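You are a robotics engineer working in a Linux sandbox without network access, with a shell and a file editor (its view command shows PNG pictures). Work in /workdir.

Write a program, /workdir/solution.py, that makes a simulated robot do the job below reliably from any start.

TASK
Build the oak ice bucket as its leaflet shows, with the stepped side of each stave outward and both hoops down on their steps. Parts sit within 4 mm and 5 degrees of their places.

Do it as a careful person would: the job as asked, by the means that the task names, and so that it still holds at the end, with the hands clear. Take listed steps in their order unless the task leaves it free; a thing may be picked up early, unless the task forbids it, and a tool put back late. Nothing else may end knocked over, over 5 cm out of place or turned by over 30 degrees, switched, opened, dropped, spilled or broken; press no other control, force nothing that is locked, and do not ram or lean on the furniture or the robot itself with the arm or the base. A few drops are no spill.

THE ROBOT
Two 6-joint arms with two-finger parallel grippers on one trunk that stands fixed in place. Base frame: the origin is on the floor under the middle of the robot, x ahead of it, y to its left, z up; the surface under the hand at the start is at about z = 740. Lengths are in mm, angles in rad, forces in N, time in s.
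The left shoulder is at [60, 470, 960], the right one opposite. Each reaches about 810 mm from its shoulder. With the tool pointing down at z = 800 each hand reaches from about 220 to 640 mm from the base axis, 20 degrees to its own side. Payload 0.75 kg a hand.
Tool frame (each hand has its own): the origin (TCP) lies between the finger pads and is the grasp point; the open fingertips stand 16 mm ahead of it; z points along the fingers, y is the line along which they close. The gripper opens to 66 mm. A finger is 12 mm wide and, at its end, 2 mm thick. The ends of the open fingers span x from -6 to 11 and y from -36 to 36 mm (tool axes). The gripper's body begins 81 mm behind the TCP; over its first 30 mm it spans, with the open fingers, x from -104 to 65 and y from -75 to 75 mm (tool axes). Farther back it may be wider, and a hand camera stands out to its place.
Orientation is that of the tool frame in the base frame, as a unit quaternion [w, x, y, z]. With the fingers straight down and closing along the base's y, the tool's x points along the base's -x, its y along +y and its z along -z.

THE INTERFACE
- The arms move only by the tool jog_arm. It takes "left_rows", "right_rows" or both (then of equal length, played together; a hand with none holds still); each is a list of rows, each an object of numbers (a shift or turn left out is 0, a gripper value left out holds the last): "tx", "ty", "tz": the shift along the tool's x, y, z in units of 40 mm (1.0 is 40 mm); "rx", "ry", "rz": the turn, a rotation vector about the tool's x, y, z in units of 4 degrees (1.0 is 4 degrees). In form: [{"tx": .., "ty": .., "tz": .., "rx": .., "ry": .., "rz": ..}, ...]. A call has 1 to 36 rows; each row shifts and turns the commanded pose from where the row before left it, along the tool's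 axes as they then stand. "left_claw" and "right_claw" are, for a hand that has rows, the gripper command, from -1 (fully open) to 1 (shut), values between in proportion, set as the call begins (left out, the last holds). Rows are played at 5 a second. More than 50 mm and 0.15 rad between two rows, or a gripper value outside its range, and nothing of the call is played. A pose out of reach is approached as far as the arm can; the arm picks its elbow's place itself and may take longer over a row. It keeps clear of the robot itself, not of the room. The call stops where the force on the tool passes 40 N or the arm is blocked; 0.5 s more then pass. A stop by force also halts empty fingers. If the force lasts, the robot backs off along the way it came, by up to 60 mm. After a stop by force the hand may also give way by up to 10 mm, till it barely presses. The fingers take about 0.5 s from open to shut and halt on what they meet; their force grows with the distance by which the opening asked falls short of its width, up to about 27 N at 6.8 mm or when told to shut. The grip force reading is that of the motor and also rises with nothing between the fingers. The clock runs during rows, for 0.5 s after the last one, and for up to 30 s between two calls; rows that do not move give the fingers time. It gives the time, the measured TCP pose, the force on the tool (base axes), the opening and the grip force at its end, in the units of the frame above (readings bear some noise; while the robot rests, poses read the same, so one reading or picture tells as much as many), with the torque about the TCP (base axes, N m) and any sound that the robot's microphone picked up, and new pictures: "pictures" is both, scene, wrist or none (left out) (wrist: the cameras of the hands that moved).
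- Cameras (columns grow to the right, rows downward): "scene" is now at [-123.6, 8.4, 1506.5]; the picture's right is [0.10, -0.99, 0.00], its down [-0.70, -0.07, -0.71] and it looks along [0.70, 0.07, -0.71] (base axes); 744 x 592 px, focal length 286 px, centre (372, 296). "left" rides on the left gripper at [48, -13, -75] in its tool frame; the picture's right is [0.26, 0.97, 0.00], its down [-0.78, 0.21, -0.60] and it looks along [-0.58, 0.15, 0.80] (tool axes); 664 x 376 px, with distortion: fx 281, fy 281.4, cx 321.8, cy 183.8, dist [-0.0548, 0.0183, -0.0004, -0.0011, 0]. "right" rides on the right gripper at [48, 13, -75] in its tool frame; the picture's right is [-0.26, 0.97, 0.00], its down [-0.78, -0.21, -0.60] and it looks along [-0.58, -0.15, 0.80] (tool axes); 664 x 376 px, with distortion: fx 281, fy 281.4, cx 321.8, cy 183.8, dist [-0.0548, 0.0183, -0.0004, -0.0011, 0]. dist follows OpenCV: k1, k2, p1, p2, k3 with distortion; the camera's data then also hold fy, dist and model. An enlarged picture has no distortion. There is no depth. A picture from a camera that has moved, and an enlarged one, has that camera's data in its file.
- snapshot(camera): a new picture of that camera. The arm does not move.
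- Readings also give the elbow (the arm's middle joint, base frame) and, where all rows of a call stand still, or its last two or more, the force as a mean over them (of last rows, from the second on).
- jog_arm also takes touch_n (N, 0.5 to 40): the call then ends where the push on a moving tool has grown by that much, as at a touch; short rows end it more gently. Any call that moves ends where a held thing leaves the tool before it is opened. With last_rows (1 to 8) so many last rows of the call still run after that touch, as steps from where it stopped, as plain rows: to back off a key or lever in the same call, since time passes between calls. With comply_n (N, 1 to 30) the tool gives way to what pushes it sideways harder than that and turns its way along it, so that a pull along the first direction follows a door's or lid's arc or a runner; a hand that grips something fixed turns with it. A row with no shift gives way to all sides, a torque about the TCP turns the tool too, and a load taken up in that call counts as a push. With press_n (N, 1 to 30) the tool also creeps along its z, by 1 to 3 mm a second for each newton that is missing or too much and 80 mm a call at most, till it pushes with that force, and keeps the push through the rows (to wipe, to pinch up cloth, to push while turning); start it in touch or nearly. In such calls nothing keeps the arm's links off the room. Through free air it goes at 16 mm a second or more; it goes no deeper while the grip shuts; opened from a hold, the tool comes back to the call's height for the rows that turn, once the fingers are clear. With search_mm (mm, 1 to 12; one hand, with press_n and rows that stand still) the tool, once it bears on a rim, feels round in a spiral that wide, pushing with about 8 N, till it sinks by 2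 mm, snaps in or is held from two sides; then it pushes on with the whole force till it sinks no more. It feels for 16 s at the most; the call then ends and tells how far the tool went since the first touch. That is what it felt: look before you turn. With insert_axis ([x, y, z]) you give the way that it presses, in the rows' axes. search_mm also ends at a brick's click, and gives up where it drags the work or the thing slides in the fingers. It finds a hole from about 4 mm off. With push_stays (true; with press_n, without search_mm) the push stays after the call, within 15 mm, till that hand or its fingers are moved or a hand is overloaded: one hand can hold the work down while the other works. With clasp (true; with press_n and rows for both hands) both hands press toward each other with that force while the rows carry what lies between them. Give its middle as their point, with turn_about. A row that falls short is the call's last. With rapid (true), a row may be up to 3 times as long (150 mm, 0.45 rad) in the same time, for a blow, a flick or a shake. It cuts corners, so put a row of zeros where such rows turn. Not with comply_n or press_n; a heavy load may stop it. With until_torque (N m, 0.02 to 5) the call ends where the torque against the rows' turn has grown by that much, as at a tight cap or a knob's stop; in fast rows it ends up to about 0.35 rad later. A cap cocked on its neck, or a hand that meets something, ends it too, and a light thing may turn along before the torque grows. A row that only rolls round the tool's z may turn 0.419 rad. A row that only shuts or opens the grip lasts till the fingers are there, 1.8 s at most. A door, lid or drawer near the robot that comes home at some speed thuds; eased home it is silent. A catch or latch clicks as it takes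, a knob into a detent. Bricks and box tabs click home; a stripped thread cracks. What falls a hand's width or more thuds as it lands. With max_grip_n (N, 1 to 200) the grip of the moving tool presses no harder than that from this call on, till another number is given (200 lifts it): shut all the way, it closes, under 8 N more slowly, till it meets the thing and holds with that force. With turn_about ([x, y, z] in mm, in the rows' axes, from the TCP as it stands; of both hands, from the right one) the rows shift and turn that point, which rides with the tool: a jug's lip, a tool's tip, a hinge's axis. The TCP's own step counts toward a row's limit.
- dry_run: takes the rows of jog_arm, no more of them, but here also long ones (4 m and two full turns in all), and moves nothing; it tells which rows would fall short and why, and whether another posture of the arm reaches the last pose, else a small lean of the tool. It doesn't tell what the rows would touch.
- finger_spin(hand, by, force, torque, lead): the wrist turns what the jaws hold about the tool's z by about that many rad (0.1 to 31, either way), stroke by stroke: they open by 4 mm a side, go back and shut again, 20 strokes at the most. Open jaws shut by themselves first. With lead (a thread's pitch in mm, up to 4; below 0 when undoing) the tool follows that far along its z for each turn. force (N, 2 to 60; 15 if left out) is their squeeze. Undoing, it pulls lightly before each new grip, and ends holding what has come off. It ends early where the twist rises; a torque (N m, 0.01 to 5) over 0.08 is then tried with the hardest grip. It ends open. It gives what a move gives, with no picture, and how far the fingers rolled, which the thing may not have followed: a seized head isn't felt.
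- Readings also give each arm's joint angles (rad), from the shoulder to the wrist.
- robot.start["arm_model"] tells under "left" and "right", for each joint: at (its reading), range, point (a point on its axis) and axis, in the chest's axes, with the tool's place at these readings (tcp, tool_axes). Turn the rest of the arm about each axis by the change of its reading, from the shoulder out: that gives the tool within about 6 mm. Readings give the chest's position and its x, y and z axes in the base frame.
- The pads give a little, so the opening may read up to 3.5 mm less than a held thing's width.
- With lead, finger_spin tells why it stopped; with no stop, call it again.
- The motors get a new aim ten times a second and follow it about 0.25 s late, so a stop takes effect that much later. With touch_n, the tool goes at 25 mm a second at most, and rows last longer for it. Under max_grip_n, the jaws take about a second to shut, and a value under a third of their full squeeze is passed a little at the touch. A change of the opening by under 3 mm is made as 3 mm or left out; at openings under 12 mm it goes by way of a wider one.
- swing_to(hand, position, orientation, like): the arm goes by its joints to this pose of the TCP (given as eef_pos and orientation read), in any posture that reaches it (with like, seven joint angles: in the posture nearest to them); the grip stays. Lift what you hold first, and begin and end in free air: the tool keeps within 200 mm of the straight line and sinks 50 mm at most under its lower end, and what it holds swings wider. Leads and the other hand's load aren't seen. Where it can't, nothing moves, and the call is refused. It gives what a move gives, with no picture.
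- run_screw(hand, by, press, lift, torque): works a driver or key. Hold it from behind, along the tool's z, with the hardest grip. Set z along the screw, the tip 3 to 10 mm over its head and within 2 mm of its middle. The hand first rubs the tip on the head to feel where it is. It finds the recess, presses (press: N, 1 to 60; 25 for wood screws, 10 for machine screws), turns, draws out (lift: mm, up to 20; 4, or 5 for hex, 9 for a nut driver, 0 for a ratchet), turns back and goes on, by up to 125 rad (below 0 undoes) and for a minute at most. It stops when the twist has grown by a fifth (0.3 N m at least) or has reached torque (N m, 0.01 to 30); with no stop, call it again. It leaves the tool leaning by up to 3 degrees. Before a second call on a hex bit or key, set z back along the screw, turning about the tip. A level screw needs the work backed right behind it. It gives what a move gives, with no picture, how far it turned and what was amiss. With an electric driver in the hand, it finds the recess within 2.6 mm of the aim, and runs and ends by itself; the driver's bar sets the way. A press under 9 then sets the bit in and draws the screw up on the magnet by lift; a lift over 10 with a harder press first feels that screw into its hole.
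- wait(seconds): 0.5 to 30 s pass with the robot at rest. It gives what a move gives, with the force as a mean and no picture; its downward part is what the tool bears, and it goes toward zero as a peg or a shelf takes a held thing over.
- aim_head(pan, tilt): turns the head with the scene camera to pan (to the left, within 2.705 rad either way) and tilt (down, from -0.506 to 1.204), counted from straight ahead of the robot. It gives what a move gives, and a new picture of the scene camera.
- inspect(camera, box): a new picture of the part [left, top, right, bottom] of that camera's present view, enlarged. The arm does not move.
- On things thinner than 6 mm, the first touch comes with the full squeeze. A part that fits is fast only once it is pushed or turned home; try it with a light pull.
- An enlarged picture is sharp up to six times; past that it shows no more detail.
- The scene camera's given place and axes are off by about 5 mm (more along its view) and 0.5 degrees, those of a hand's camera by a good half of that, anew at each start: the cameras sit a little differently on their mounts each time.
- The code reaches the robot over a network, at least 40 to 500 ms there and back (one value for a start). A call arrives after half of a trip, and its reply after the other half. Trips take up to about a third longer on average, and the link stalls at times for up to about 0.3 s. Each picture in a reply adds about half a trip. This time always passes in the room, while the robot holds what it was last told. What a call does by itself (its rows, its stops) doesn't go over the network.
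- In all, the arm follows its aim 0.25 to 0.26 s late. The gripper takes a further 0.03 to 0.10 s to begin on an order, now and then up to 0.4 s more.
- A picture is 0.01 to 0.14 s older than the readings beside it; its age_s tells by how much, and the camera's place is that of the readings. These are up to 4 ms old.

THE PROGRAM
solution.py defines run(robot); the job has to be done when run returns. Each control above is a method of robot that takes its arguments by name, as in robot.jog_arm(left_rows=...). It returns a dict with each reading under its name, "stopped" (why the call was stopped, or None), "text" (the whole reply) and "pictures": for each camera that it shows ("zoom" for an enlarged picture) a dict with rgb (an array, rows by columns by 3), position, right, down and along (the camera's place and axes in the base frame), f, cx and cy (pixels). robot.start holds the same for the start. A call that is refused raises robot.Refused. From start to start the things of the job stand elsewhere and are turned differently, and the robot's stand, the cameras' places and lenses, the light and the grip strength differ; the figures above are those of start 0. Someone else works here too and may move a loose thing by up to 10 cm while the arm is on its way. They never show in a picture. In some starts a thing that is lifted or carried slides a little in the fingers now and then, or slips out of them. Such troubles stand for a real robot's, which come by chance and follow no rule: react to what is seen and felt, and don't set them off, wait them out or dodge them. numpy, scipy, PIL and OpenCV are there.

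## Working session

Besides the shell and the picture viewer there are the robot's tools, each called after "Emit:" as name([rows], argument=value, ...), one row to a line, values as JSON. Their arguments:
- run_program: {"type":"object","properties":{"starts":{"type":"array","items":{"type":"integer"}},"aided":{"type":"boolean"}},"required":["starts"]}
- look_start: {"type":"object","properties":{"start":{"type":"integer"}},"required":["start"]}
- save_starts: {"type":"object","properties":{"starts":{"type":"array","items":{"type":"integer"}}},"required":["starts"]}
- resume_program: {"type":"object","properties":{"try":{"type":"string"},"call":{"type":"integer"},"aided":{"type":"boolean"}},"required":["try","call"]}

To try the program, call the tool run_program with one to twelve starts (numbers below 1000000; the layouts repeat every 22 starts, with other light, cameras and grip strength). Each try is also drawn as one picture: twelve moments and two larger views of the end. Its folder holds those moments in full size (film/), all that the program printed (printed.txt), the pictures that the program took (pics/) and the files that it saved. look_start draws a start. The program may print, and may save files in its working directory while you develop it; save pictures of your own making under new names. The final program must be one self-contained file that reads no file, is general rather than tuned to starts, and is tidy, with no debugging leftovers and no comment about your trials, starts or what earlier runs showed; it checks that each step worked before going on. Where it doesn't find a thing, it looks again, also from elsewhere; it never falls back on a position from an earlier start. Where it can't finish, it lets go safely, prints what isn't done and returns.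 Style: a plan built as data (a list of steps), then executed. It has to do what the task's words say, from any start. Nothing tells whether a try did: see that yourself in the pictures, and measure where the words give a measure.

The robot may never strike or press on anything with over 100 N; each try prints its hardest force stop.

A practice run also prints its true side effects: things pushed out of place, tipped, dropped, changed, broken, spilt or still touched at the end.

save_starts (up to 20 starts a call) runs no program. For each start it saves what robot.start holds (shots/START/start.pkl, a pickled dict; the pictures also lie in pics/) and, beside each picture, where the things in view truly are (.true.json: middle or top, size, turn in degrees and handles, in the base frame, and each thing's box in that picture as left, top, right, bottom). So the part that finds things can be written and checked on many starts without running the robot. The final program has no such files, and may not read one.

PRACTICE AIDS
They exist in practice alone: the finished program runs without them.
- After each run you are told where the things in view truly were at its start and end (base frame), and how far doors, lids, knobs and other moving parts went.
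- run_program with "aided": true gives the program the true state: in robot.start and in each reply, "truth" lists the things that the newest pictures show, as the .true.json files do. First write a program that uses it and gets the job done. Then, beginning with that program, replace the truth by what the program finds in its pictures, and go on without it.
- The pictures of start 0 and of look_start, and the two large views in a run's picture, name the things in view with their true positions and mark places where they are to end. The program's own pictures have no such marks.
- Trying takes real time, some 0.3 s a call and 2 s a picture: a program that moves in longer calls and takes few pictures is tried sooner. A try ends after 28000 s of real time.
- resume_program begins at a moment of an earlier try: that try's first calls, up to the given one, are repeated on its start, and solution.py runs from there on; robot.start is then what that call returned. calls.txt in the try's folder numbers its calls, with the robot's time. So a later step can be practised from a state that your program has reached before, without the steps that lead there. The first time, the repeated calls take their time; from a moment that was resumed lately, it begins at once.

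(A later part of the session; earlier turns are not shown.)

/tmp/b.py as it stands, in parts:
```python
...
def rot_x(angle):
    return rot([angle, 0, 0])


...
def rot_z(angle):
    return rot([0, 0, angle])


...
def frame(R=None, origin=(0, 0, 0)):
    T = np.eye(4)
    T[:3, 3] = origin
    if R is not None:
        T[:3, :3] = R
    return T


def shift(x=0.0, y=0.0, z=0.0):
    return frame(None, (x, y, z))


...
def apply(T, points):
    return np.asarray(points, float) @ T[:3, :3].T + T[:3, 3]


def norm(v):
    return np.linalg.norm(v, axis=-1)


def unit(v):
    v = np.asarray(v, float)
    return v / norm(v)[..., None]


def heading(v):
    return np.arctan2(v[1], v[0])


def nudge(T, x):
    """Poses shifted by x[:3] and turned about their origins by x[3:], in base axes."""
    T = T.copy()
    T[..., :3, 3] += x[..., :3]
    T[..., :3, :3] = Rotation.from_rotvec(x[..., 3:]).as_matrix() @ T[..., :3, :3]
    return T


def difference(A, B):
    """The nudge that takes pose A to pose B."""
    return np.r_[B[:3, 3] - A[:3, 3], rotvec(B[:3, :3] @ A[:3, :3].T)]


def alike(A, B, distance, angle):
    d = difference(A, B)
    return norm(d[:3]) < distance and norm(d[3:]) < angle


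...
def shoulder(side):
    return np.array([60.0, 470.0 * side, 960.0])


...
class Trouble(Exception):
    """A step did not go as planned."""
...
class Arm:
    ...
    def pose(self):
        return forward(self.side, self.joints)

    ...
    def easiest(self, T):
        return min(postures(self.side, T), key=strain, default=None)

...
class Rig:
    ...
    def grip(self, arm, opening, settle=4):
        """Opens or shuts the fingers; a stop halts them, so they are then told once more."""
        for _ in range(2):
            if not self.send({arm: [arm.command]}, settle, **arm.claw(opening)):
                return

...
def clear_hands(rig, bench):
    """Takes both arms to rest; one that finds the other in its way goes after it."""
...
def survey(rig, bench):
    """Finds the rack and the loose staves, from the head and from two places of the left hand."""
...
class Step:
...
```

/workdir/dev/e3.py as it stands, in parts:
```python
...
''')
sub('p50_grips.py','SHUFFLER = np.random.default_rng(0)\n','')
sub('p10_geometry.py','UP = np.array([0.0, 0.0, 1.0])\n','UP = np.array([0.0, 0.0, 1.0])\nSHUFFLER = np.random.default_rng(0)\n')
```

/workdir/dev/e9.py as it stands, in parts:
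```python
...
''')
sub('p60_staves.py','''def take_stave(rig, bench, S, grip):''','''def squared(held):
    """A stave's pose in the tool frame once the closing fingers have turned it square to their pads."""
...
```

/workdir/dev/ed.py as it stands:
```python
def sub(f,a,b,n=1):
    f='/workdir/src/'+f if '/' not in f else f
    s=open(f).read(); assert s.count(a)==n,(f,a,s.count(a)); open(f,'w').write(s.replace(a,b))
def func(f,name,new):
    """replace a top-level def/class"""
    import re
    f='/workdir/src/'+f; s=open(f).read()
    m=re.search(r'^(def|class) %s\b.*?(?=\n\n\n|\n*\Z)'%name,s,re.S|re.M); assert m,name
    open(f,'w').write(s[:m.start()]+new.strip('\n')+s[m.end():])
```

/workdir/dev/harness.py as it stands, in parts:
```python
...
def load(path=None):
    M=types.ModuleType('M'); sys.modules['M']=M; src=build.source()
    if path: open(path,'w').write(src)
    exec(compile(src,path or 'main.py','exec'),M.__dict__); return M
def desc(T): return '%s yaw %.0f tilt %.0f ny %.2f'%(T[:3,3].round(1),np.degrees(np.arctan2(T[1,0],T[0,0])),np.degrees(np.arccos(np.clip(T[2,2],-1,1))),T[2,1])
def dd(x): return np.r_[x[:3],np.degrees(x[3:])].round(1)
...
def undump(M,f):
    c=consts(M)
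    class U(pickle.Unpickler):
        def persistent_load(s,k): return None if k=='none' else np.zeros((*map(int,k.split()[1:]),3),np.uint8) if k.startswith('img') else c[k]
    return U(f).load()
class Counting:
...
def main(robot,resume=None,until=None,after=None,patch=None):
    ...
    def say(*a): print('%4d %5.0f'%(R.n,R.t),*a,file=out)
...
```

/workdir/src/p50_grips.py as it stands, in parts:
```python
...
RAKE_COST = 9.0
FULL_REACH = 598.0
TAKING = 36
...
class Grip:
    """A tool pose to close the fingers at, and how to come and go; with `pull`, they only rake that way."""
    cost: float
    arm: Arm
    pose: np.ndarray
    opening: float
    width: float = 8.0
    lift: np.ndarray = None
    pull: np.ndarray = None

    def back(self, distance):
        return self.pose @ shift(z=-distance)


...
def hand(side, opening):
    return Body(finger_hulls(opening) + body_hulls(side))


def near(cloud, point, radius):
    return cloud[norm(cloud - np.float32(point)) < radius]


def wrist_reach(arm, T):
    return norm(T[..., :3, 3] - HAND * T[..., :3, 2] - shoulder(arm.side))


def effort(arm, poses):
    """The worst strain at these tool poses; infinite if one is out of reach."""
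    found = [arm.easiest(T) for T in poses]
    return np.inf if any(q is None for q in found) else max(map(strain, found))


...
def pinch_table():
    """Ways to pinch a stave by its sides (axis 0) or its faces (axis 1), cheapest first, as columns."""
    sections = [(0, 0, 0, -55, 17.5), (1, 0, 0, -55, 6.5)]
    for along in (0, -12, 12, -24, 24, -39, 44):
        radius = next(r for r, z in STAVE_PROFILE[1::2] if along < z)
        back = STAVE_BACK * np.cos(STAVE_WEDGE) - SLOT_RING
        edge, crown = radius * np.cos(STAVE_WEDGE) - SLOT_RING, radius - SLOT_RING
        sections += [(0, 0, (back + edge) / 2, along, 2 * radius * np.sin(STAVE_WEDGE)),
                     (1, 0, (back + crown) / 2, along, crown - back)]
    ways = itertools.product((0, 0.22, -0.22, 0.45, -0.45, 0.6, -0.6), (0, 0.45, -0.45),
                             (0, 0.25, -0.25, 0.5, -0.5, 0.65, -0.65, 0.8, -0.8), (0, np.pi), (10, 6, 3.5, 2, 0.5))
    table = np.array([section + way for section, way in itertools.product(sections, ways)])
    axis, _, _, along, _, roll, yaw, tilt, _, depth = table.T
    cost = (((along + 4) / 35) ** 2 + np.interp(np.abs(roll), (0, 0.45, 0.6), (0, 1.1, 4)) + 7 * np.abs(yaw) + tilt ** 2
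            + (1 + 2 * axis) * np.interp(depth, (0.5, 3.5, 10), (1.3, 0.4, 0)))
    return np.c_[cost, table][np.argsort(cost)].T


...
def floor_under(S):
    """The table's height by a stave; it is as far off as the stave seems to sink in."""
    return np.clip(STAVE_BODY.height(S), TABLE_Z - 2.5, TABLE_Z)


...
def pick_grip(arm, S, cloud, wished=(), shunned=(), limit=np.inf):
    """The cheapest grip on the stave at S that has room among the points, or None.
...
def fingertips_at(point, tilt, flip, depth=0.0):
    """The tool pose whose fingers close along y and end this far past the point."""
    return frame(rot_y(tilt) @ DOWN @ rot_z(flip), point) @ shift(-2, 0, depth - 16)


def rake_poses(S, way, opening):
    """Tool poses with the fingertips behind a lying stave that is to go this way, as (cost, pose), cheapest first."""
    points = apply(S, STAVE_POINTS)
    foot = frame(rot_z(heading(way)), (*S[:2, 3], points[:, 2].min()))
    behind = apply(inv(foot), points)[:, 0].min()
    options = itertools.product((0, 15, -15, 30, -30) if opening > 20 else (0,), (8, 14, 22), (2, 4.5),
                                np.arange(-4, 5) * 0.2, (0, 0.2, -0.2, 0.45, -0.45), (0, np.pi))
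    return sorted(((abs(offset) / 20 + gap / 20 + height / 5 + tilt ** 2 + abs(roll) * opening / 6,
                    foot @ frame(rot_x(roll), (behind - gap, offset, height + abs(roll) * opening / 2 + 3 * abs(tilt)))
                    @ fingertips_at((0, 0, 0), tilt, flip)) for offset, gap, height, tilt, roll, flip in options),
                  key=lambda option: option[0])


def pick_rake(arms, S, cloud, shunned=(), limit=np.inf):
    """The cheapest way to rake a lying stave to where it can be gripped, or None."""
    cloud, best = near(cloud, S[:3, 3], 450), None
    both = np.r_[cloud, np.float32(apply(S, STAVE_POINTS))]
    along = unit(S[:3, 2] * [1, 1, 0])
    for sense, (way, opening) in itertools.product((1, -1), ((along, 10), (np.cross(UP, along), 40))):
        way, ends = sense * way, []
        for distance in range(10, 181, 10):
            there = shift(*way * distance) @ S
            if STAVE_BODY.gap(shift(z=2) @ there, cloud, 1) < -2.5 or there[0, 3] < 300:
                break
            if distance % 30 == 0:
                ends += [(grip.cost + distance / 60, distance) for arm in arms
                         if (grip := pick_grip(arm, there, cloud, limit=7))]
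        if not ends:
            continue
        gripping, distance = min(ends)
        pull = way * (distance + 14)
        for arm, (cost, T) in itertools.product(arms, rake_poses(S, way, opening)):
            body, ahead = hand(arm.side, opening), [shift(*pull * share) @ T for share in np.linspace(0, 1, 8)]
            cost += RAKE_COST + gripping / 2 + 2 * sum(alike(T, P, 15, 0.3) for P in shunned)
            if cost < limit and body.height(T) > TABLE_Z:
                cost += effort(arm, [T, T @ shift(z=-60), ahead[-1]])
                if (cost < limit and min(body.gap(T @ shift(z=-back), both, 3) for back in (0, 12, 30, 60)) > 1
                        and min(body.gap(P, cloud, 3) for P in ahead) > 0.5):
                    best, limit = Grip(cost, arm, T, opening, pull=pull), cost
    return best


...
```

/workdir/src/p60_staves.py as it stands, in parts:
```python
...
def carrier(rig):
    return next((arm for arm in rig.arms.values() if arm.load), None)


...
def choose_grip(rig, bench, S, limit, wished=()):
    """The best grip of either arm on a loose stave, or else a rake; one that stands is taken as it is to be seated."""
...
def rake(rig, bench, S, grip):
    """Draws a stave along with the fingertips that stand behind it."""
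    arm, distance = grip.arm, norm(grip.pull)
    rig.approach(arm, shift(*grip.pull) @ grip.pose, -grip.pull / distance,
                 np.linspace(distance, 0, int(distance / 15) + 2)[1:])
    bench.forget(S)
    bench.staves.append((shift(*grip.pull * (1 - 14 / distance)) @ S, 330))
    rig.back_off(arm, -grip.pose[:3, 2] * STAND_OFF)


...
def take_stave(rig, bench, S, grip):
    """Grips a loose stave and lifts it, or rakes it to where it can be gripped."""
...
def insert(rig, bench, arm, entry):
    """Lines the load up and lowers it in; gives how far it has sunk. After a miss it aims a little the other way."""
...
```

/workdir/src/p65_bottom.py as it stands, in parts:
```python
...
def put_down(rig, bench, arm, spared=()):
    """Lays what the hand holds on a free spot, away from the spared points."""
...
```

```bash
cd /workdir; cat > dev/t_cover.py <<'E'
import sys; sys.path.insert(0,'/workdir/dev')
import harness as H,numpy as np,time
M=H.load(); rig,bench,_=H.undump(M,open('/workdir/runs/030_start60/ck/92.pkl','rb'))
S=min((S for S,p in bench.staves),key=lambda S:M.norm(S[:2,3]-(632,40)))
bench.filled=frozenset(range(10)); bench.rack=M.shift(y=120)@bench.rack; c=time.process_time()
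for xy in ((600,30),(632,36),(656,-43),(680,20)):
    out=[]
    for h in range(0,360,20):
        P=M.frame(M.rot_z(np.radians(h-13))@S[:3,:3],(*xy,746)); bench.staves=[(P,330)]
        g=M.choose_grip(rig,bench,P,20)
        out.append('  --   ' if g is None else '%s%2.0f%s'%(g.arm.name[0],g.cost,'rake' if g.pull is not None else ('T' if g.width<20 else 'B')+'y%.0f '%(10*np.arcsin(abs(g.pose[:3,1]@P[:3,2])))))
    print(xy,' '.join(out))
print('cpu',(time.process_time()-c)/72)
E
python dev/t_cover.py
python - <<'E'
import sys,re; sys.path.insert(0,'dev')
from ed import *
sub('p50_grips.py','FULL_REACH = 598.0','FULL_REACH = 602.0')
sub('p50_grips.py','''    found = [arm.easiest(T) for T in poses]
''','''    found = [arm.easiest(T) if wrist_reach(arm, T) < FULL_REACH else None for T in poses]
''')
sub('p50_grips.py','0.6, -0.6), (0, 0.45, -0.45),','0.6, -0.6), (0, 0.22, -0.22, 0.45, -0.45),')
func('p50_grips.py','rake_poses','''
def rake_poses(S, way, opening):
    """Tool poses with the fingertips behind a lying stave that is to go this way, as (cost, pose), cheapest first."""
    foot = frame(rot_z(heading(way)), (*S[:2, 3], STAVE_BODY.height(S)))
    x, y, _ = apply(inv(foot) @ S, STAVE_POINTS).T
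    offsets = (0, 15, -15, 30, -30) if opening > 20 else (0,)
    behind = {offset: x[np.abs(y - offset) < opening / 2 + 10].min() for offset in offsets}
    options = itertools.product(offsets, (8, 14, 22), (2, 4.5), np.arange(-4, 5) * 0.2, (0, 0.2, -0.2, 0.45, -0.45),
                                (0, np.pi))
    poses = []
    for offset, gap, height, tilt, roll, flip in options:
        spot = behind[offset] - gap, offset, height + abs(roll) * opening / 2 + 3 * abs(tilt)
        poses.append((abs(offset) / 20 + gap / 20 + height / 5 + tilt ** 2 + abs(roll) * opening / 6,
                      foot @ frame(rot_x(roll), spot) @ fingertips_at((0, 0, 0), tilt, flip)))
    return sorted(poses, key=lambda option: option[0])
''')
sub('p50_grips.py','''    for sense, (way, opening) in itertools.product((1, -1), ((along, 10), (np.cross(UP, along), 40))):
        way, ends = sense * way, []
        for distance in range(10, 181, 10):
            there = shift(*way * distance) @ S
''','''    rakes = [(along, 10, 0)] + [(np.cross(UP, along), 40, turn) for turn in (0, 0.3, -0.3, 0.6, -0.6)]
    for (way, opening, turn), sense in itertools.product(rakes, (1, -1)):
        way, ends = sense * rot_z(turn) @ way, []
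        for distance in range(10, 181, 10):
            there = nudge(S, np.r_[way * distance, turn * min(1, distance / 30) * UP])
''')
E
python dev/t_cover.py; python dev/t_far.py
```

```text
(600, 30) l 6By0  l16rake r 5By0  r 3By0  r 7By4  l 4By0  l 2By0  l 2By0  l 2By0  l 8By4  l10By4  r 5By0  r 4By0  l 8By4  l 4By0  l 2By0  l 2By0  l 2By0 
(632, 36) l 6By0  r 9By4  r 5By0  r 6Ty0  r11Ty4  l 9By4  l 3By0  l 3By0  l 3By0  l 9By4  l19rake   --      --    l17rake l 7By4  l 3By0  l 2By0  l 3By0 
(656, -43) r 7By4  r 3By0  r 3By0  r 4By0  r 8By4    --      --      --      --    r10By4  r 3By0  r 3By0  r 4By0  r10By4    --    l12Ty4  l 6Ty0  l12Ty4 
(680, 20) l11Ty4    --      --      --      --      --      --      --      --      --      --      --      --      --      --    l 8By4  l 4By0  l 5By0 
cpu 1.8452372717916665
Still running in the background as job /tmp/bash_jobs.1000/bead3a0da38f (pid 2252).
```

```bash
tail -n +6 /tmp/bash_jobs.1000/bead3a0da38f/stdout; cat /tmp/bash_jobs.1000/bead3a0da38f/stderr | tail
```

```text
(600, 30) l 4By2  l13rake r 5By0  r 3By0  r 6By2  l 4By0  l 2By0  l 2By0  l 2By0  l 5By2  l10By4  r 5By0  r 4By0  r 7By2  l 4By0  l 2By0  l 2By0  l 2By0 
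(632, 36) l 5By2  r 9By4  r 5By0  r 6Ty0  r11Ty4  l 6By2  l 3By0  l 3By0  l 3By0  l 6By2  l17rake   --    l17rake l17rake l 6By2  l 3By0  l 2By0  l 3By0 
(656, -43) r 6By2  r 3By0  r 3By0  r 4By0  r 8By4    --      --      --      --    r 6By2  r 3By0  r 3By0  r 4By0  r10By4    --    l12Ty4  l 6Ty0  l12Ty4 
(680, 20) l11Ty4    --      --      --      --      --      --      --      --      --      --      --      --      --      --    l 8Ty2  l 4By0  l 5By0 
cpu 8.035523508694446
[632.8  39.9 745.7] yaw 103 tilt 89 ny 1.00 [9.8 2.2 0.1]
  11.5 left w18/46 tip [ -0.2  -0.4 -54.7] z [ 7.  -1.6 -7. ] y in stave [ 9.  -0.   4.3] reach 554 pull None 
  13.5 left w18/46 tip [ -0.2  -0.4 -54.7] z [ 7.  -1.6 -7. ] y in stave [ 9.  -0.   4.3] reach 554 pull None 
  15.5 left w18/46 tip [ -0.2  -0.4 -54.7] z [ 7.  -1.6 -7. ] y in stave [ 9.  -0.   4.3] reach 554 pull None 
  17.5 left w18/46 tip [ -0.2  -0.4 -54.7] z [ 7.  -1.6 -7. ] y in stave [ 9.  -0.   4.3] reach 554 pull None 
  19.5 left w18/46 tip [ -0.2  -0.4 -54.7] z [ 7.  -1.6 -7. ] y in stave [ 9.  -0.   4.3] reach 554 pull None 
[656. -41. 746.] yaw 31 tilt 89 ny 1.00 [ 5.1 -8.6  0.1]
  12.1 left w18/46 tip [  0.2  -0.4 -54.7] z [ 6. -4. -7.] y in stave [ 9.   0.  -4.3] reach 584 pull None 
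  14.1 left w18/46 tip [  0.2  -0.4 -54.7] z [ 6. -4. -7.] y in stave [ 9.   0.  -4.3] reach 584 pull None 
  16.1 left w18/46 tip [  0.2  -0.4 -54.7] z [ 6. -4. -7.] y in stave [ 9.   0.  -4.3] reach 584 pull None 
  16.7 right w8/40 tip [-46.   -1.3  14.2] z [ 4.8  5.3 -7. ] y in stave [ 3.  -0.1  9.6] reach 540 pull [29.5 32.7  0. ] end reach 582
  16.8 right w8/40 tip [-46.   -1.3  14.2] z [ 4.8  5.3 -7. ] y in stave [-3.   0.1 -9.6] reach 543 pull [29.5 32.7  0. ] end reach 585
```

```bash
cd /workdir; python - <<'E'
import sys,re; sys.path.insert(0,'dev')
from ed import *
func('p50_grips.py','rake_poses','''
def rake_poses(arm, S, way, opening, offsets):
    """Tool poses with the fingertips behind a lying stave that is to go this way, as (cost, pose), cheapest first."""
    foot, poses = frame(rot_z(heading(way)), (*S[:2, 3], STAVE_BODY.height(S))), []
    behind = apply(inv(foot) @ S, STAVE_POINTS)[:, 0].min()
    if opening > 20:
        turns = [rot_x(roll) for roll in (0, 0.2, -0.2)]
    else:
        turns = [rot_z(heading(S[:3, 3] - shoulder(arm.side)) - heading(way) + yaw) for yaw in (0, 0.5, -0.5, 1, -1)]
    for offset, gap, height, tilt, R, flip in itertools.product(offsets, (8, 14, 22), (2, 4.5), np.arange(-4, 5) * 0.2,
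                                                                turns, (0, np.pi)):
        rise = abs(R[2, 1]) * opening / 2
        spot = behind - gap, offset, height + rise + 3 * abs(tilt)
        T = foot @ frame(R, spot) @ fingertips_at((0, 0, 0), tilt, flip)
        if wrist_reach(arm, T) < FULL_REACH and hand(arm.side, opening).height(T) > floor_under(S):
            poses.append((abs(offset - offsets[0]) / 20 + gap / 20 + height / 5 + tilt ** 2 + rise / 3, T))
    return sorted(poses, key=lambda option: option[0])


def raked(S, way, distance, offset):
    """Where a stave gets when it is pushed so far; a push that passes its middle by an offset turns it."""
    turn = -offset * distance / (offset ** 2 + STAVE_HALF ** 2 / 3)
    return nudge(S, np.r_[way * (distance + offset * turn), np.arctan(turn) * UP])
''')
func('p50_grips.py','pick_rake','''
def pick_rake(arms, S, cloud, shunned=(), limit=np.inf):
    """The cheapest way to rake a lying stave along, across or round by one end till it can be gripped, or None."""
    cloud, best = near(cloud, S[:3, 3], 450), None
    both = np.r_[cloud, np.float32(apply(S, STAVE_POINTS))]
    along = unit(S[:3, 2] * [1, 1, 0])
    across = np.cross(UP, along)
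    rakes = [(along, 10, (0,)), (across, 40, (0, 12, -12)), (across, 10, (36,)), (across, 10, (-36,))]
    for (way, opening, offsets), sense in itertools.product(rakes, (1, -1)):
        way, ends = sense * way, []
        starts = [(arm, cost, T) for arm in arms for cost, T in rake_poses(arm, S, way, opening, offsets)]
        for distance in range(10, 51 if offsets[0] else 181, 10) if starts else ():
            there = raked(S, way, distance, offsets[0])
            if STAVE_BODY.gap(shift(z=2) @ there, cloud, 1) < -2.5 or there[0, 3] < 300:
                break
            if offsets[0] or distance % 30 == 0:
                ends += [(grip.cost + distance / 60, distance) for arm in arms
                         if (grip := pick_grip(arm, there, cloud, limit=8))]
        if not ends:
            continue
        gripping, distance = min(ends)
        pull = way * (distance + 14)
        for arm, cost, T in starts:
            body, ahead = hand(arm.side, opening), [shift(*pull * share) @ T for share in np.linspace(0, 1, 8)]
            cost += RAKE_COST + gripping / 2 + max(0, pull[0]) / 15 + 2 * sum(alike(T, P, 15, 0.3) for P in shunned)
            if cost < limit:
                cost += effort(arm, [T, T @ shift(z=-60), ahead[-1]])
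                if (cost < limit and min(body.gap(T @ shift(z=-back), both, 3) for back in (0, 12, 30, 60)) > 1
                        and min(body.gap(P, cloud, 3) for P in ahead) > 0.5):
                    best, limit = Grip(cost, arm, T, opening, pull=pull), cost
    return best
''')
E
sed -i 's/range(0,360,20)/range(int(sys.argv[1]),360,40)/; s#/72#/36#' dev/t_cover.py; export OPENBLAS_NUM_THREADS=1; (python dev/t_cover.py 0 > /tmp/c0 & python dev/t_cover.py 20 > /tmp/c1; wait); cat /tmp/c0 /tmp/c1; python dev/t_far.py
```

```text
(600, 30) l 4By2  r 5By0  r 6By2  l 2By0  l 2By0  l10By4  r 4By0  l 4By0  l 2By0 
(632, 36) l 5By2  r 5By0  r11Ty4  l 3By0  l 3By0  l15rake l14rake l 6By2  l 2By0 
(656, -43) r 6By2  r 3By0  r 8By4    --      --    r 3By0  r 4By0    --    l 6Ty0 
(680, 20) l11Ty4    --      --      --      --      --      --      --    l 4By0 
cpu 3.132938183472222
(600, 30) r14rake r 3By0  l 4By0  l 2By0  l 5By2  r 5By0  r 7By2  l 2By0  l 2By0 
(632, 36) r 9By4  r 6Ty0  l 6By2  l 3By0  l 6By2    --      --    l 3By0  l 3By0 
(656, -43) r 3By0  r 4By0    --      --    r 6By2  r 3By0  r10By4  l12Ty4  l12Ty4 
(680, 20)   --      --      --      --      --      --      --    l 8Ty2  l 5By0 
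cpu 3.306249540888889
[632.8  39.9 745.7] yaw 103 tilt 89 ny 1.00 [9.8 2.2 0.1]
  11.5 left w18/46 tip [ -0.2  -0.4 -54.7] z [ 7.  -1.6 -7. ] y in stave [ 9.  -0.   4.3] reach 554 pull None 
  13.5 left w18/46 tip [ -0.2  -0.4 -54.7] z [ 7.  -1.6 -7. ] y in stave [ 9.  -0.   4.3] reach 554 pull None 
  15.5 left w18/46 tip [ -0.2  -0.4 -54.7] z [ 7.  -1.6 -7. ] y in stave [ 9.  -0.   4.3] reach 554 pull None 
  17.5 left w18/46 tip [ -0.2  -0.4 -54.7] z [ 7.  -1.6 -7. ] y in stave [ 9.  -0.   4.3] reach 554 pull None 
  19.5 left w18/46 tip [ -0.2  -0.4 -54.7] z [ 7.  -1.6 -7. ] y in stave [ 9.  -0.   4.3] reach 554 pull None 
[656. -41. 746.] yaw 31 tilt 89 ny 1.00 [ 5.1 -8.6  0.1]
  12.1 left w18/46 tip [  0.2  -0.4 -54.7] z [ 6. -4. -7.] y in stave [ 9.   0.  -4.3] reach 584 pull None 
  14.1 left w18/46 tip [  0.2  -0.4 -54.7] z [ 6. -4. -7.] y in stave [ 9.   0.  -4.3] reach 584 pull None 
  16.1 left w18/46 tip [  0.2  -0.4 -54.7] z [ 6. -4. -7.] y in stave [ 9.   0.  -4.3] reach 584 pull None 
  18.1 left w18/46 tip [  0.2  -0.4 -54.7] z [ 6. -4. -7.] y in stave [ 9.   0.  -4.3] reach 584 pull None 
  18.2 right w8/10 tip [-40.2  -1.5  36. ] z [ 5.8  4.2 -7. ] y in stave [ 0.9 -0.1 10. ] reach 540 pull [29.2 17.4 -0. ] end reach 574
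```

```bash
cd /workdir; python - <<'E'
import sys,re; sys.path.insert(0,'dev')
from ed import *
sub('p50_grips.py','''    """A tool pose to close the fingers at, and how to come and go; with `pull`, they only rake that way."""''',
'''    """A tool pose to close the fingers at, and how to come and go; with `pull`, they only rake a stave to `raked`."""''')
sub('p50_grips.py','''    pull: np.ndarray = None
''','''    pull: np.ndarray = None
    raked: np.ndarray = None
''')
sub('p50_grips.py','def raked(S, way','def pushed(S, way'); sub('p50_grips.py','there = raked(S,','there = pushed(S,')
sub('p50_grips.py','''        pull = way * (distance + 14)
''','''        pull, there = way * (distance + 14), pushed(S, way, distance, offsets[0])
''')
sub('p50_grips.py','opening, pull=pull), cost','opening, pull=pull, raked=there), cost')
sub('p60_staves.py','(shift(*grip.pull * (1 - 14 / distance)) @ S, 330)','(grip.raked, 330)')
E
cat > dev/far_test.py <<'E'
"""Practice only: fetches the farthest stave first, then rakes some."""
import os,numpy as np
def patch(M,rig,bench):
    start=int(os.getcwd().split('start')[-1]); done=[]
    dist=lambda S:min(M.norm(S[:2,3]-M.shoulder(s)[:2]) for s in(1,-1))
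    def far(rig,bench):
        for _ in range(4):
            if M.carrier(rig): M.put_down(rig,bench,M.carrier(rig))
            M.clear_hands(rig,bench); M.survey(rig,bench)
            S=max((S for S,p in bench.staves if p>200 and S[2,3]<755),key=dist); g=M.choose_grip(rig,bench,S,20)
            if g is None:
                bench.staves.sort(key=lambda s:M.norm((s[0]-S)[:2,3])); M.say('no grip',M.desc(S))
                S,g=next((P,g) for P,p in bench.staves[1:] if p>200 and (g:=M.choose_grip(rig,bench,P,20))); M.take_stave(rig,bench,S,g); continue
            M.say('FAR %.0f'%dist(S),'yaw %.2f'%(g.pose[:3,1]@S[:3,2])); M.take_stave(rig,bench,S,g)
            if M.carrier(rig): M.say('GOT'); M.put_down(rig,bench,M.carrier(rig)); return
        raise M.Trouble('not yet')
    def test(rig,bench,k):
        M.clear_hands(rig,bench); M.survey(rig,bench); rp=M.rake_poses
        M.rake_poses=lambda arm,S,way,o,offs:rp(arm,S,way,o,offs) if [o<20 and not offs[0],o>20,bool(offs[0])][k] else []
        try:
            for S in sorted([S for S,p in bench.staves if p>260 and S[2,3]<751],key=dist)[::-1]:
                g=M.pick_rake(list(rig.arms.values()),S,bench.cloud(S))
                if g: break
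            else: return
        finally: M.rake_poses=rp
        M.take_stave(rig,bench,S,g)
        if M.carrier(rig): M.put_down(rig,bench,M.carrier(rig)); return
        M.clear_hands(rig,bench); M.survey(rig,bench); P=min((P for P,p in bench.staves),key=lambda P:M.norm((P-g.raked)[:2,3]))
        M.say('RAKED',k,'tilt %.1f'%np.arccos(-g.pose[2,2]),'wanted',M.dd(M.difference(S,g.raked))[[0,1,5]],'got',M.dd(M.difference(S,P)))
    plan=M.plan
    M.plan=lambda:plan()[:3]+[M.Step('far',far,(),7)]+[M.Step('rake %d'%k,test,(k,),2) for k in (2,start%2)]
E
cat > solution.py <<'E'
import sys,os; sys.path.insert(0,'/workdir/dev')
import harness,far_test
def run(robot):
    harness.main(robot,patch=far_test.patch)
E
```

```text
(no output)
```

Emit:
run_program(starts=[16,38,60,10,20,7], aided=true)

```text
start 16: the program ran to its end; ended at 356 s after 185 calls; force stops 0; side effects: none; picture: runs/032_start16/film.png
truly, at the start (base frame, mm): bucket bottom middle [590.0, -92.0, 753.0], turned -124.0 degrees; oak stave middle [376.0, 258.0, 747.0], turned -15.0 degrees; oak stave middle [473.0, 283.0, 752.0], turned -4.0 degrees; oak stave middle [618.0, 203.0, 766.0], turned -120.0 degrees; oak stave middle [464.0, 318.0, 760.0], turned -91.0 degrees; oak stave middle [336.0, 120.0, 747.0], turned 136.0 degrees; oak stave middle [514.0, 83.0, 771.0], turned -87.0 degrees; oak stave middle [632.0, 36.0, 747.0], turned -78.0 degrees; oak stave middle [535.0, 139.0, 771.0], turned -85.0 degrees; oak stave middle [583.0, 260.0, 812.0], turned -91.0 degrees; oak stave middle [411.0, 234.0, 770.0], turned 89.0 degrees; oak stave middle [548.0, 216.0, 755.0], turned 6.0 degrees; oak stave middle [611.0, 358.0, 746.0], turned 164.0 degrees;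 black hoop middle [587.0, -290.0, 757.0], turned -90.0 degrees; brass hoop middle [366.0, -455.0, 757.0], turned -81.0 degrees; steel liner middle [555.0, -462.0, 802.0], turned 15.0 degrees
truly, at the end (base frame, mm): bucket bottom middle [370.0, -49.0, 753.0], turned -125.0 degrees; oak stave middle [376.0, 258.0, 747.0], turned -15.0 degrees; oak stave middle [472.0, 283.0, 752.0], turned -4.0 degrees; oak stave middle [619.0, 203.0, 765.0], turned -121.0 degrees; oak stave middle [464.0, 318.0, 760.0], turned -91.0 degrees; oak stave middle [336.0, 120.0, 747.0], turned 136.0 degrees; oak stave middle [514.0, 84.0, 771.0], turned -87.0 degrees; oak stave middle [567.0, -51.0, 748.0], turned -46.0 degrees; oak stave middle [535.0, 140.0, 771.0], turned -84.0 degrees; oak stave middle [582.0, 261.0, 812.0], turned -90.0 degrees; oak stave middle [411.0, 234.0, 770.0], turned 89.0 degrees; oak stave middle [548.0, 217.0, 755.0], turned 6.0 degrees; oak stave middle [611.0, 358.0, 746.0], turned 164.0 degrees; black hoop middle [587.0, -290.0, 757.0], turned -90.0 degrees; brass hoop middle [366.0, -455.0, 757.0], turned -81.0 degrees; steel liner middle [555.0, -462.0, 802.0], turned 15.0 degrees
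filled 0 mounted 0 t 356 calls 185 cpu 52 rss 248

start 38: the program ran to its end; ended at 464 s after 222 calls; force stops 0; side effects: none; picture: runs/032_start38/film.png
truly, at the start (base frame, mm): bucket bottom middle [590.0, -92.0, 753.0], turned -124.0 degrees; oak stave middle [376.0, 258.0, 747.0], turned -15.0 degrees; oak stave middle [473.0, 283.0, 752.0], turned -4.0 degrees; oak stave middle [618.0, 203.0, 766.0], turned -120.0 degrees; oak stave middle [464.0, 318.0, 760.0], turned -91.0 degrees; oak stave middle [336.0, 120.0, 747.0], turned 136.0 degrees; oak stave middle [514.0, 83.0, 771.0], turned -87.0 degrees; oak stave middle [632.0, 36.0, 747.0], turned -78.0 degrees; oak stave middle [535.0, 139.0, 771.0], turned -85.0 degrees; oak stave middle [583.0, 260.0, 812.0], turned -91.0 degrees; oak stave middle [411.0, 234.0, 770.0], turned 89.0 degrees; oak stave middle [548.0, 216.0, 755.0], turned 6.0 degrees; oak stave middle [611.0, 358.0, 746.0], turned 164.0 degrees; black hoop middle [587.0, -290.0, 757.0], turned -90.0 degrees; brass hoop middle [366.0, -455.0, 757.0], turned -81.0 degrees; steel liner middle [555.0, -462.0, 802.0], turned 15.0 degrees
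truly, at the end (base frame, mm): bucket bottom middle [374.0, -51.0, 753.0], turned -126.0 degrees; oak stave middle [376.0, 258.0, 747.0], turned -15.0 degrees; oak stave middle [473.0, 283.0, 752.0], turned -4.0 degrees; oak stave middle [618.0, 203.0, 766.0], turned -121.0 degrees; oak stave middle [464.0, 318.0, 760.0], turned -91.0 degrees; oak stave middle [336.0, 120.0, 747.0], turned 136.0 degrees; oak stave middle [514.0, 83.0, 771.0], turned -87.0 degrees; oak stave middle [598.0, -26.0, 748.0], turned -55.0 degrees; oak stave middle [535.0, 139.0, 771.0], turned -85.0 degrees; oak stave middle [582.0, 260.0, 812.0], turned -91.0 degrees; oak stave middle [411.0, 234.0, 770.0], turned 89.0 degrees; oak stave middle [548.0, 216.0, 755.0], turned 6.0 degrees; oak stave middle [611.0, 358.0, 746.0], turned 164.0 degrees; black hoop middle [587.0, -290.0, 757.0], turned -90.0 degrees; brass hoop middle [366.0, -455.0, 757.0], turned -81.0 degrees; steel liner middle [555.0, -462.0, 802.0], turned 15.0 degrees
filled 0 mounted 0 t 464 calls 222 cpu 80 rss 250

start 60: the program ran to its end; ended at 520 s after 234 calls; force stops 0; side effects: none; picture: runs/032_start60/film.png
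truly, at the start (base frame, mm): bucket bottom middle [590.0, -92.0, 753.0], turned -124.0 degrees; oak stave middle [376.0, 258.0, 747.0], turned -15.0 degrees; oak stave middle [473.0, 283.0, 752.0], turned -4.0 degrees; oak stave middle [618.0, 203.0, 766.0], turned -120.0 degrees; oak stave middle [464.0, 318.0, 760.0], turned -91.0 degrees; oak stave middle [336.0, 120.0, 747.0], turned 136.0 degrees; oak stave middle [514.0, 83.0, 771.0], turned -87.0 degrees; oak stave middle [632.0, 36.0, 747.0], turned -78.0 degrees; oak stave middle [535.0, 139.0, 771.0], turned -85.0 degrees; oak stave middle [583.0, 260.0, 812.0], turned -91.0 degrees; oak stave middle [411.0, 234.0, 770.0], turned 89.0 degrees; oak stave middle [548.0, 216.0, 755.0], turned 6.0 degrees; oak stave middle [611.0, 358.0, 746.0], turned 164.0 degrees; black hoop middle [587.0, -290.0, 757.0], turned -90.0 degrees; brass hoop middle [366.0, -455.0, 757.0], turned -81.0 degrees; steel liner middle [555.0, -462.0, 802.0], turned 15.0 degrees
truly, at the end (base frame, mm): bucket bottom middle [371.0, -48.0, 753.0], turned -126.0 degrees; oak stave middle [376.0, 258.0, 747.0], turned -15.0 degrees; oak stave middle [473.0, 283.0, 752.0], turned -4.0 degrees; oak stave middle [618.0, 203.0, 766.0], turned -120.0 degrees; oak stave middle [464.0, 318.0, 760.0], turned -91.0 degrees; oak stave middle [330.0, 134.0, 748.0], turned 118.0 degrees; oak stave middle [466.0, 167.0, 771.0], turned 96.0 degrees; oak stave middle [667.0, -56.0, 748.0], turned -161.0 degrees; oak stave middle [536.0, 135.0, 771.0], turned -76.0 degrees; oak stave middle [582.0, 260.0, 812.0], turned -91.0 degrees; oak stave middle [411.0, 234.0, 770.0], turned 89.0 degrees; oak stave middle [548.0, 216.0, 755.0], turned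 6.0 degrees; oak stave middle [459.0, 134.0, 777.0], turned -38.0 degrees; black hoop middle [587.0, -290.0, 757.0], turned -90.0 degrees; brass hoop middle [366.0, -455.0, 757.0], turned -81.0 degrees; steel liner middle [555.0, -462.0, 802.0], turned 15.0 degrees
filled 0 mounted 0 t 519 calls 234 cpu 90 rss 251

start 10: the program ran to its end; ended at 354 s after 173 calls; force stops 0; side effects: none; picture: runs/032_start10/film.png
truly, at the start (base frame, mm): bucket bottom middle [551.0, 31.0, 753.0], turned -80.0 degrees; oak stave middle [465.0, 427.0, 752.0], turned -31.0 degrees; oak stave middle [479.0, 295.0, 812.0], turned -88.0 degrees; oak stave middle [580.0, 208.0, 780.0], turned -84.0 degrees; oak stave middle [484.0, 191.0, 812.0], turned -87.0 degrees; oak stave middle [557.0, 246.0, 768.0], turned 101.0 degrees; oak stave middle [552.0, 487.0, 747.0], turned 25.0 degrees; oak stave middle [556.0, 291.0, 771.0], turned 91.0 degrees; oak stave middle [650.0, 201.0, 768.0], turned 86.0 degrees; oak stave middle [691.0, 114.0, 746.0], turned 37.0 degrees; oak stave middle [433.0, 208.0, 748.0], turned 178.0 degrees; oak stave middle [647.0, 426.0, 747.0], turned -110.0 degrees; oak stave middle [519.0, 181.0, 766.0], turned -162.0 degrees; black hoop middle [629.0, -183.0, 757.0], turned -91.0 degrees; brass hoop middle [471.0, -339.0, 757.0], turned -91.0 degrees; steel liner middle [633.0, -349.0, 802.0], turned -91.0 degrees
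truly, at the end (base frame, mm): bucket bottom middle [436.0, 33.0, 753.0], turned -77.0 degrees; oak stave middle [465.0, 427.0, 752.0], turned -31.0 degrees; oak stave middle [479.0, 295.0, 812.0], turned -88.0 degrees; oak stave middle [580.0, 208.0, 780.0], turned -84.0 degrees; oak stave middle [484.0, 191.0, 812.0], turned -87.0 degrees; oak stave middle [557.0, 246.0, 768.0], turned 102.0 degrees; oak stave middle [552.0, 487.0, 748.0], turned 25.0 degrees; oak stave middle [556.0, 291.0, 771.0], turned 90.0 degrees; oak stave middle [650.0, 201.0, 768.0], turned 86.0 degrees; oak stave middle [549.0, 301.0, 780.0], turned 179.0 degrees; oak stave middle [433.0, 208.0, 748.0], turned 178.0 degrees; oak stave middle [592.0, 312.0, 787.0], turned -47.0 degrees; oak stave middle [519.0, 181.0, 766.0], turned -162.0 degrees; black hoop middle [629.0, -183.0, 757.0], turned -91.0 degrees; brass hoop middle [471.0, -339.0, 757.0], turned -91.0 degrees; steel liner middle [633.0, -349.0, 802.0], turned -91.0 degrees
filled 0 mounted 0 t 354 calls 173 cpu 47 rss 249

start 20: the program ran to its end; ended at 524 s after 235 calls; force stops 0; side effects: none; picture: runs/032_start20/film.png
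truly, at the start (base frame, mm): bucket bottom middle [527.0, -75.0, 753.0], turned -56.0 degrees; oak stave middle [509.0, 242.0, 768.0], turned -72.0 degrees; oak stave middle [354.0, 4.0, 746.0], turned -30.0 degrees; oak stave middle [475.0, 109.0, 754.0], turned 179.0 degrees; oak stave middle [432.0, 92.0, 812.0], turned -90.0 degrees; oak stave middle [631.0, 116.0, 757.0], turned 148.0 degrees; oak stave middle [510.0, 196.0, 812.0], turned -90.0 degrees; oak stave middle [401.0, 300.0, 748.0], turned 139.0 degrees; oak stave middle [669.0, 84.0, 746.0], turned 94.0 degrees; oak stave middle [633.0, 204.0, 763.0], turned -85.0 degrees; oak stave middle [397.0, 256.0, 770.0], turned 100.0 degrees; oak stave middle [495.0, 196.0, 808.0], turned 93.0 degrees; oak stave middle [320.0, 214.0, 746.0], turned -123.0 degrees; black hoop middle [587.0, -290.0, 757.0], turned -90.0 degrees; brass hoop middle [433.0, -450.0, 757.0], turned -90.0 degrees; steel liner middle [595.0, -455.0, 802.0], turned -90.0 degrees
truly, at the end (base frame, mm): bucket bottom middle [427.0, -83.0, 753.0], turned -60.0 degrees; oak stave middle [509.0, 242.0, 768.0], turned -69.0 degrees; oak stave middle [335.0, -36.0, 746.0], turned -10.0 degrees; oak stave middle [477.0, 108.0, 754.0], turned 179.0 degrees; oak stave middle [434.0, 91.0, 812.0], turned -90.0 degrees; oak stave middle [567.0, 209.0, 769.0], turned -32.0 degrees; oak stave middle [511.0, 196.0, 812.0], turned -90.0 degrees; oak stave middle [400.0, 302.0, 747.0], turned 139.0 degrees; oak stave middle [403.0, 131.0, 762.0], turned -78.0 degrees; oak stave middle [649.0, 208.0, 761.0], turned -78.0 degrees; oak stave middle [396.0, 257.0, 769.0], turned 98.0 degrees; oak stave middle [495.0, 195.0, 808.0], turned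 93.0 degrees; oak stave middle [320.0, 214.0, 746.0], turned -123.0 degrees; black hoop middle [587.0, -290.0, 757.0], turned -90.0 degrees; brass hoop middle [433.0, -450.0, 757.0], turned -90.0 degrees; steel liner middle [595.0, -455.0, 802.0], turned -90.0 degrees
filled 0 mounted 0 t 524 calls 235 cpu 95 rss 250

start 7: the program ran to its end; ended at 307 s after 162 calls; force stops 0; side effects: none; picture: runs/032_start7/film.png
truly, at the start (base frame, mm): bucket bottom middle [520.0, 15.0, 753.0], turned -87.0 degrees; oak stave middle [402.0, 374.0, 762.0], turned 80.0 degrees; oak stave middle [433.0, 296.0, 812.0], turned -90.0 degrees; oak stave middle [443.0, 134.0, 747.0], turned -100.0 degrees; oak stave middle [322.0, 290.0, 746.0], turned -91.0 degrees; oak stave middle [507.0, 349.0, 812.0], turned -90.0 degrees; oak stave middle [556.0, 150.0, 751.0], turned 10.0 degrees; oak stave middle [520.0, 295.0, 771.0], turned -126.0 degrees; oak stave middle [611.0, 267.0, 768.0], turned -63.0 degrees; oak stave middle [542.0, 444.0, 747.0], turned 26.0 degrees; oak stave middle [583.0, 296.0, 812.0], turned -90.0 degrees; oak stave middle [458.0, 351.0, 764.0], turned 174.0 degrees; oak stave middle [674.0, 153.0, 751.0], turned -103.0 degrees; black hoop middle [589.0, -189.0, 757.0], turned -93.0 degrees; brass hoop middle [426.0, -341.0, 757.0], turned -93.0 degrees; steel liner middle [578.0, -370.0, 802.0], turned -4.0 degrees
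truly, at the end (base frame, mm): bucket bottom middle [395.0, 20.0, 753.0], turned -83.0 degrees; oak stave middle [402.0, 374.0, 762.0], turned 80.0 degrees; oak stave middle [432.0, 297.0, 812.0], turned -90.0 degrees; oak stave middle [442.0, 143.0, 748.0], turned -90.0 degrees; oak stave middle [322.0, 290.0, 746.0], turned -91.0 degrees; oak stave middle [507.0, 349.0, 812.0], turned -90.0 degrees; oak stave middle [555.0, 150.0, 751.0], turned 10.0 degrees; oak stave middle [520.0, 295.0, 771.0], turned -126.0 degrees; oak stave middle [611.0, 267.0, 768.0], turned -63.0 degrees; oak stave middle [498.0, 423.0, 748.0], turned 54.0 degrees; oak stave middle [582.0, 296.0, 812.0], turned -90.0 degrees; oak stave middle [458.0, 352.0, 764.0], turned 174.0 degrees; oak stave middle [465.0, 232.0, 771.0], turned 92.0 degrees; black hoop middle [589.0, -189.0, 757.0], turned -93.0 degrees; brass hoop middle [426.0, -341.0, 757.0], turned -93.0 degrees; steel liner middle [578.0, -370.0, 802.0], turned -4.0 degrees
filled 0 mounted 0 t 306 calls 162 cpu 47 rss 249
```

```bash
cd /workdir; for s in 16 38 60 10 20 7; do echo == $s; sed -n '/===== bring/,$p' runs/032_start$s/trace.txt | grep -E "FAR|GOT|RAKED|PRINT|STOP|shut|no grip|Error|> take" | sed 's/ tilt [0-9]* ny/ ny/' | cut -c1-140; done
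```

```text
== 16
  79   141     shut right 7.9
  98   179 FAR 717 yaw -0.43
  98   179 > take_stave [633.6  39.1 745. ] yaw 103 ny 1.00 Grip(8.9 right w36/52 z[ 6  4 -7])
 107   203     shut right 34.8
 111   207 GOT
 124   226 > take_stave [610.7 360.7 750. ] yaw -15 ny -1.00 Grip(10.7 left w8/10 z[  2   1 -10]) pull [-32.8   8.8   0. ]
 127   242 PRINT rake 2: a stave is not where it was seen 
 137   257 > take_stave [567.4 -48.  746.3] yaw 115 ny 1.00 Grip(11.2 right w8/10 z[ 3  2 -9]) pull [-10.1  21.8   0. ]
 155   294 RAKED 2 tilt 0.4 wanted [-2.1  4.5 -8. ] got [  0.6  12.7   0.1   5.6   2.9 -13.7]
 162   306 > take_stave [567.5 -36.4 747.8] yaw 103 ny 1.00 Grip(14.5 right w8/10 z[ 6  1 -8]) pull [42.9  9.7  0. ]
 175   339     shut right 33.4
== 38
  97   194     shut right 7.9
 117   231 FAR 717 yaw -0.43
 117   231 > take_stave [633.9  40.  745.2] yaw 103 ny 1.00 Grip(8.8 right w36/52 z[ 6  5 -7])
 124   247 PRINT far: a straight move leaves the arm's reach 
 135   264 FAR 717 yaw -0.43
 135   264 > take_stave [633.7  40.2 744.8] yaw 103 ny 1.00 Grip(10.8 right w36/52 z[ 5  5 -7])
 147   300     shut right 16.9
 151   305 GOT
 164   330 > take_stave [611.1 361.7 748.9] yaw -15 ny -1.00 Grip(10.8 left w8/10 z[  2   1 -10]) pull [-32.9   8.5   0. ]
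 168   352 PRINT rake 2: a stave is not where it was seen 
 178   367 > take_stave [567.8 -54.3 746.7] yaw 135 ny 1.00 Grip(11.0 right w8/10 z[ 1  4 -9]) pull [-17.  17.   0.]
 196   408 RAKED 2 tilt 0.4 wanted [-3.5  3.5 -8. ] got [ -1.5  10.2  -0.5  -0.4  -0.5 -15.4]
 203   424 > take_stave [566.  -44.3 746.4] yaw 121 ny 1.00 Grip(13.9 right w8/10 z[ 3  3 -9]) pull [37.6 22.8  0. ]
 222   464 RAKED 0 tilt 0.4 wanted [25.7 15.5  0. ] got [33.1 22.5 -0.8  3.   3.7  3.4]
== 60
  87   190     shut right 7.8
 105   223 FAR 716 yaw -0.22
 105   223 > take_stave [632.8  40.5 745.7] yaw 103 ny 1.00 Grip(8.3 right w18/46 z[ 6  3 -7])
 114   243     shut right 5.4
 116   247 PRINT far: the fingers did not get hold of a stave 
 126   261 no grip [641.4  36.4 745. ] yaw 102 ny 1.00
 126   261 > take_stave [514.1  86.9 769.7] yaw 93 ny 1.00 Grip(1.0 left w35/44 z[  2   0 -10])
 133   286     shut left 33.5
 150   324 FAR 726 yaw 0.43
 150   324 > take_stave [642.1  36.1 744.6] yaw 102 ny 1.00 Grip(12.9 left w18/46 z[ 6 -1 -8])
 158   351     shut left 0.0
 160   356 PRINT far: the fingers did not get hold of a stave 
 170   371 FAR 725 yaw -0.22
 170   371 > take_stave [640.4  35.6 745.9] yaw 102 ny 1.00 Grip(10.5 right w18/46 z[ 7  3 -7])
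 175   389 PRINT far: a stave is not where it was seen 
 185   404 FAR 561 yaw -0.00
 185   404 > take_stave [610.4 361.9 749.6] yaw -15 ny -1.00 Grip(1.1 left w35/51 z[  0   0 -10])
 192   421     shut left 33.5
 196   426 GOT
 211   467 > take_stave [335.6 123.1 745.2] yaw -44 ny 1.00 Grip(10.1 left w8/10 z[  0   0 -10]) pull [-17.4  16.6  -0. ]
 227   507 RAKED 2 tilt 0.0 wanted [-3.6  3.4 -8. ] got [ -5.8  13.3   0.1   0.2   0.1 -18.2]
== 10
  88   180     shut left 8.1
 105   214 FAR 720 yaw -0.22
 105   214 > take_stave [687.1 117.1 749.5] yaw -143 ny -1.00 Grip(6.4 left w35/51 z[ 6 -4 -7])
 113   231     shut left 33.6
 117   236 GOT
 130   266 > take_stave [641.1 429.9 747.2] yaw 70 ny 1.00 Grip(10.7 left w8/10 z[  2  -1 -10]) pull [ -8.3 -22.5   0. ]
 146   300 RAKED 2 tilt 0.2 wanted [-1.7 -4.7  8. ] got [-0.2 -9.4  0.8  0.8 -0.5 11.5]
 153   314 > take_stave [637.9 419.  750.9] yaw 82 ny 1.00 Grip(10.9 left w8/10 z[ 6  0 -8]) pull [-43.5   6.4   0. ]
 163   334     shut left 33.9
== 20
  88   187     shut right 7.9
  93   198 STOP jog_arm stopped in row 7 (right hand): the held thing left the tool; the commanded pose is now the measured one
 104   214 no grip [663.8  85.8 750.1] yaw -87 ny -1.00
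 104   214 > take_stave [626.5 117.2 761.3] yaw -32 ny -0.95 Grip(9.7 left w18/46 z[ 2 -3 -9])
 114   253     shut left 0.0
 116   257 PRINT far: the fingers did not get hold of a stave 
 127   274 no grip [667.4  85.2 749.9] yaw -90 ny -1.00
 127   274 > take_stave [660.6 114.3 758.5] yaw -67 ny -0.96 Grip(2.7 left w35/51 z[ 6 -1 -8])
 134   294     shut left 34.2
 151   333 FAR 720 yaw 0.00
 151   333 > take_stave [668.2  84.5 749. ] yaw -90 ny -1.00 Grip(3.6 left w35/51 z[ 7  0 -7])
 157   352 PRINT far: a straight move leaves the arm's reach 
 168   368 FAR 719 yaw -0.00
 168   368 > take_stave [667.5  84.7 750. ] yaw -90 ny -1.00 Grip(5.5 left w35/51 z[ 7  0 -7])
 175   386     shut left 33.5
 179   390 GOT
 193   425 > take_stave [348.1   6.8 750.6] yaw 150 ny -1.00 Grip(10.3 right w8/10 z[ 0  6 -8]) pull [-20.8  12.   -0. ]
 211   472 RAKED 2 tilt 0.6 wanted [-4.3  2.5  8. ] got [-11.3   2.7  -0.6   1.7   3.4  16. ]
 218   489 > take_stave [336.6   9.5 750.3] yaw 166 ny -1.00 Grip(10.5 left w8/10 z[ 0 -4 -9]) pull [-10.5 -42.7  -0. ]
 235   524 RAKED 0 tilt 0.4 wanted [ -7.2 -29.1   0. ] got [ -7.3 -43.2   0.1   0.1   2.2   3.4]
== 7
  80   145     shut left 7.9
  97   179 FAR 700 yaw 0.00
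  97   179 > take_stave [681.2 147.1 750.1] yaw 74 ny 1.00 Grip(1.5 left w35/51 z[ 6 -2 -8])
 104   194     shut left 33.4
 108   198 GOT
 122   228 > take_stave [449.2 130.7 744.3] yaw 80 ny 1.00 Grip(12.0 left w8/10 z[  0   0 -10]) pull [ 4.3 23.6 -0. ]
 138   261 RAKED 2 tilt 0.0 wanted [0.9 4.9 8. ] got [-1.7  9.7  0.4  0.9 -0.1 10.5]
 145   274 > take_stave [548.8 440.7 745.3] yaw -155 ny 1.00 Grip(10.4 left w8/40 z[  0   0 -10]) pull [-39.8 -18.7   0. ]
 162   306 RAKED 1 tilt 0.0 wanted [-27.1 -12.8   0. ] got [-44.  -20.5  -0.2   0.4   0.1  28.9]
```

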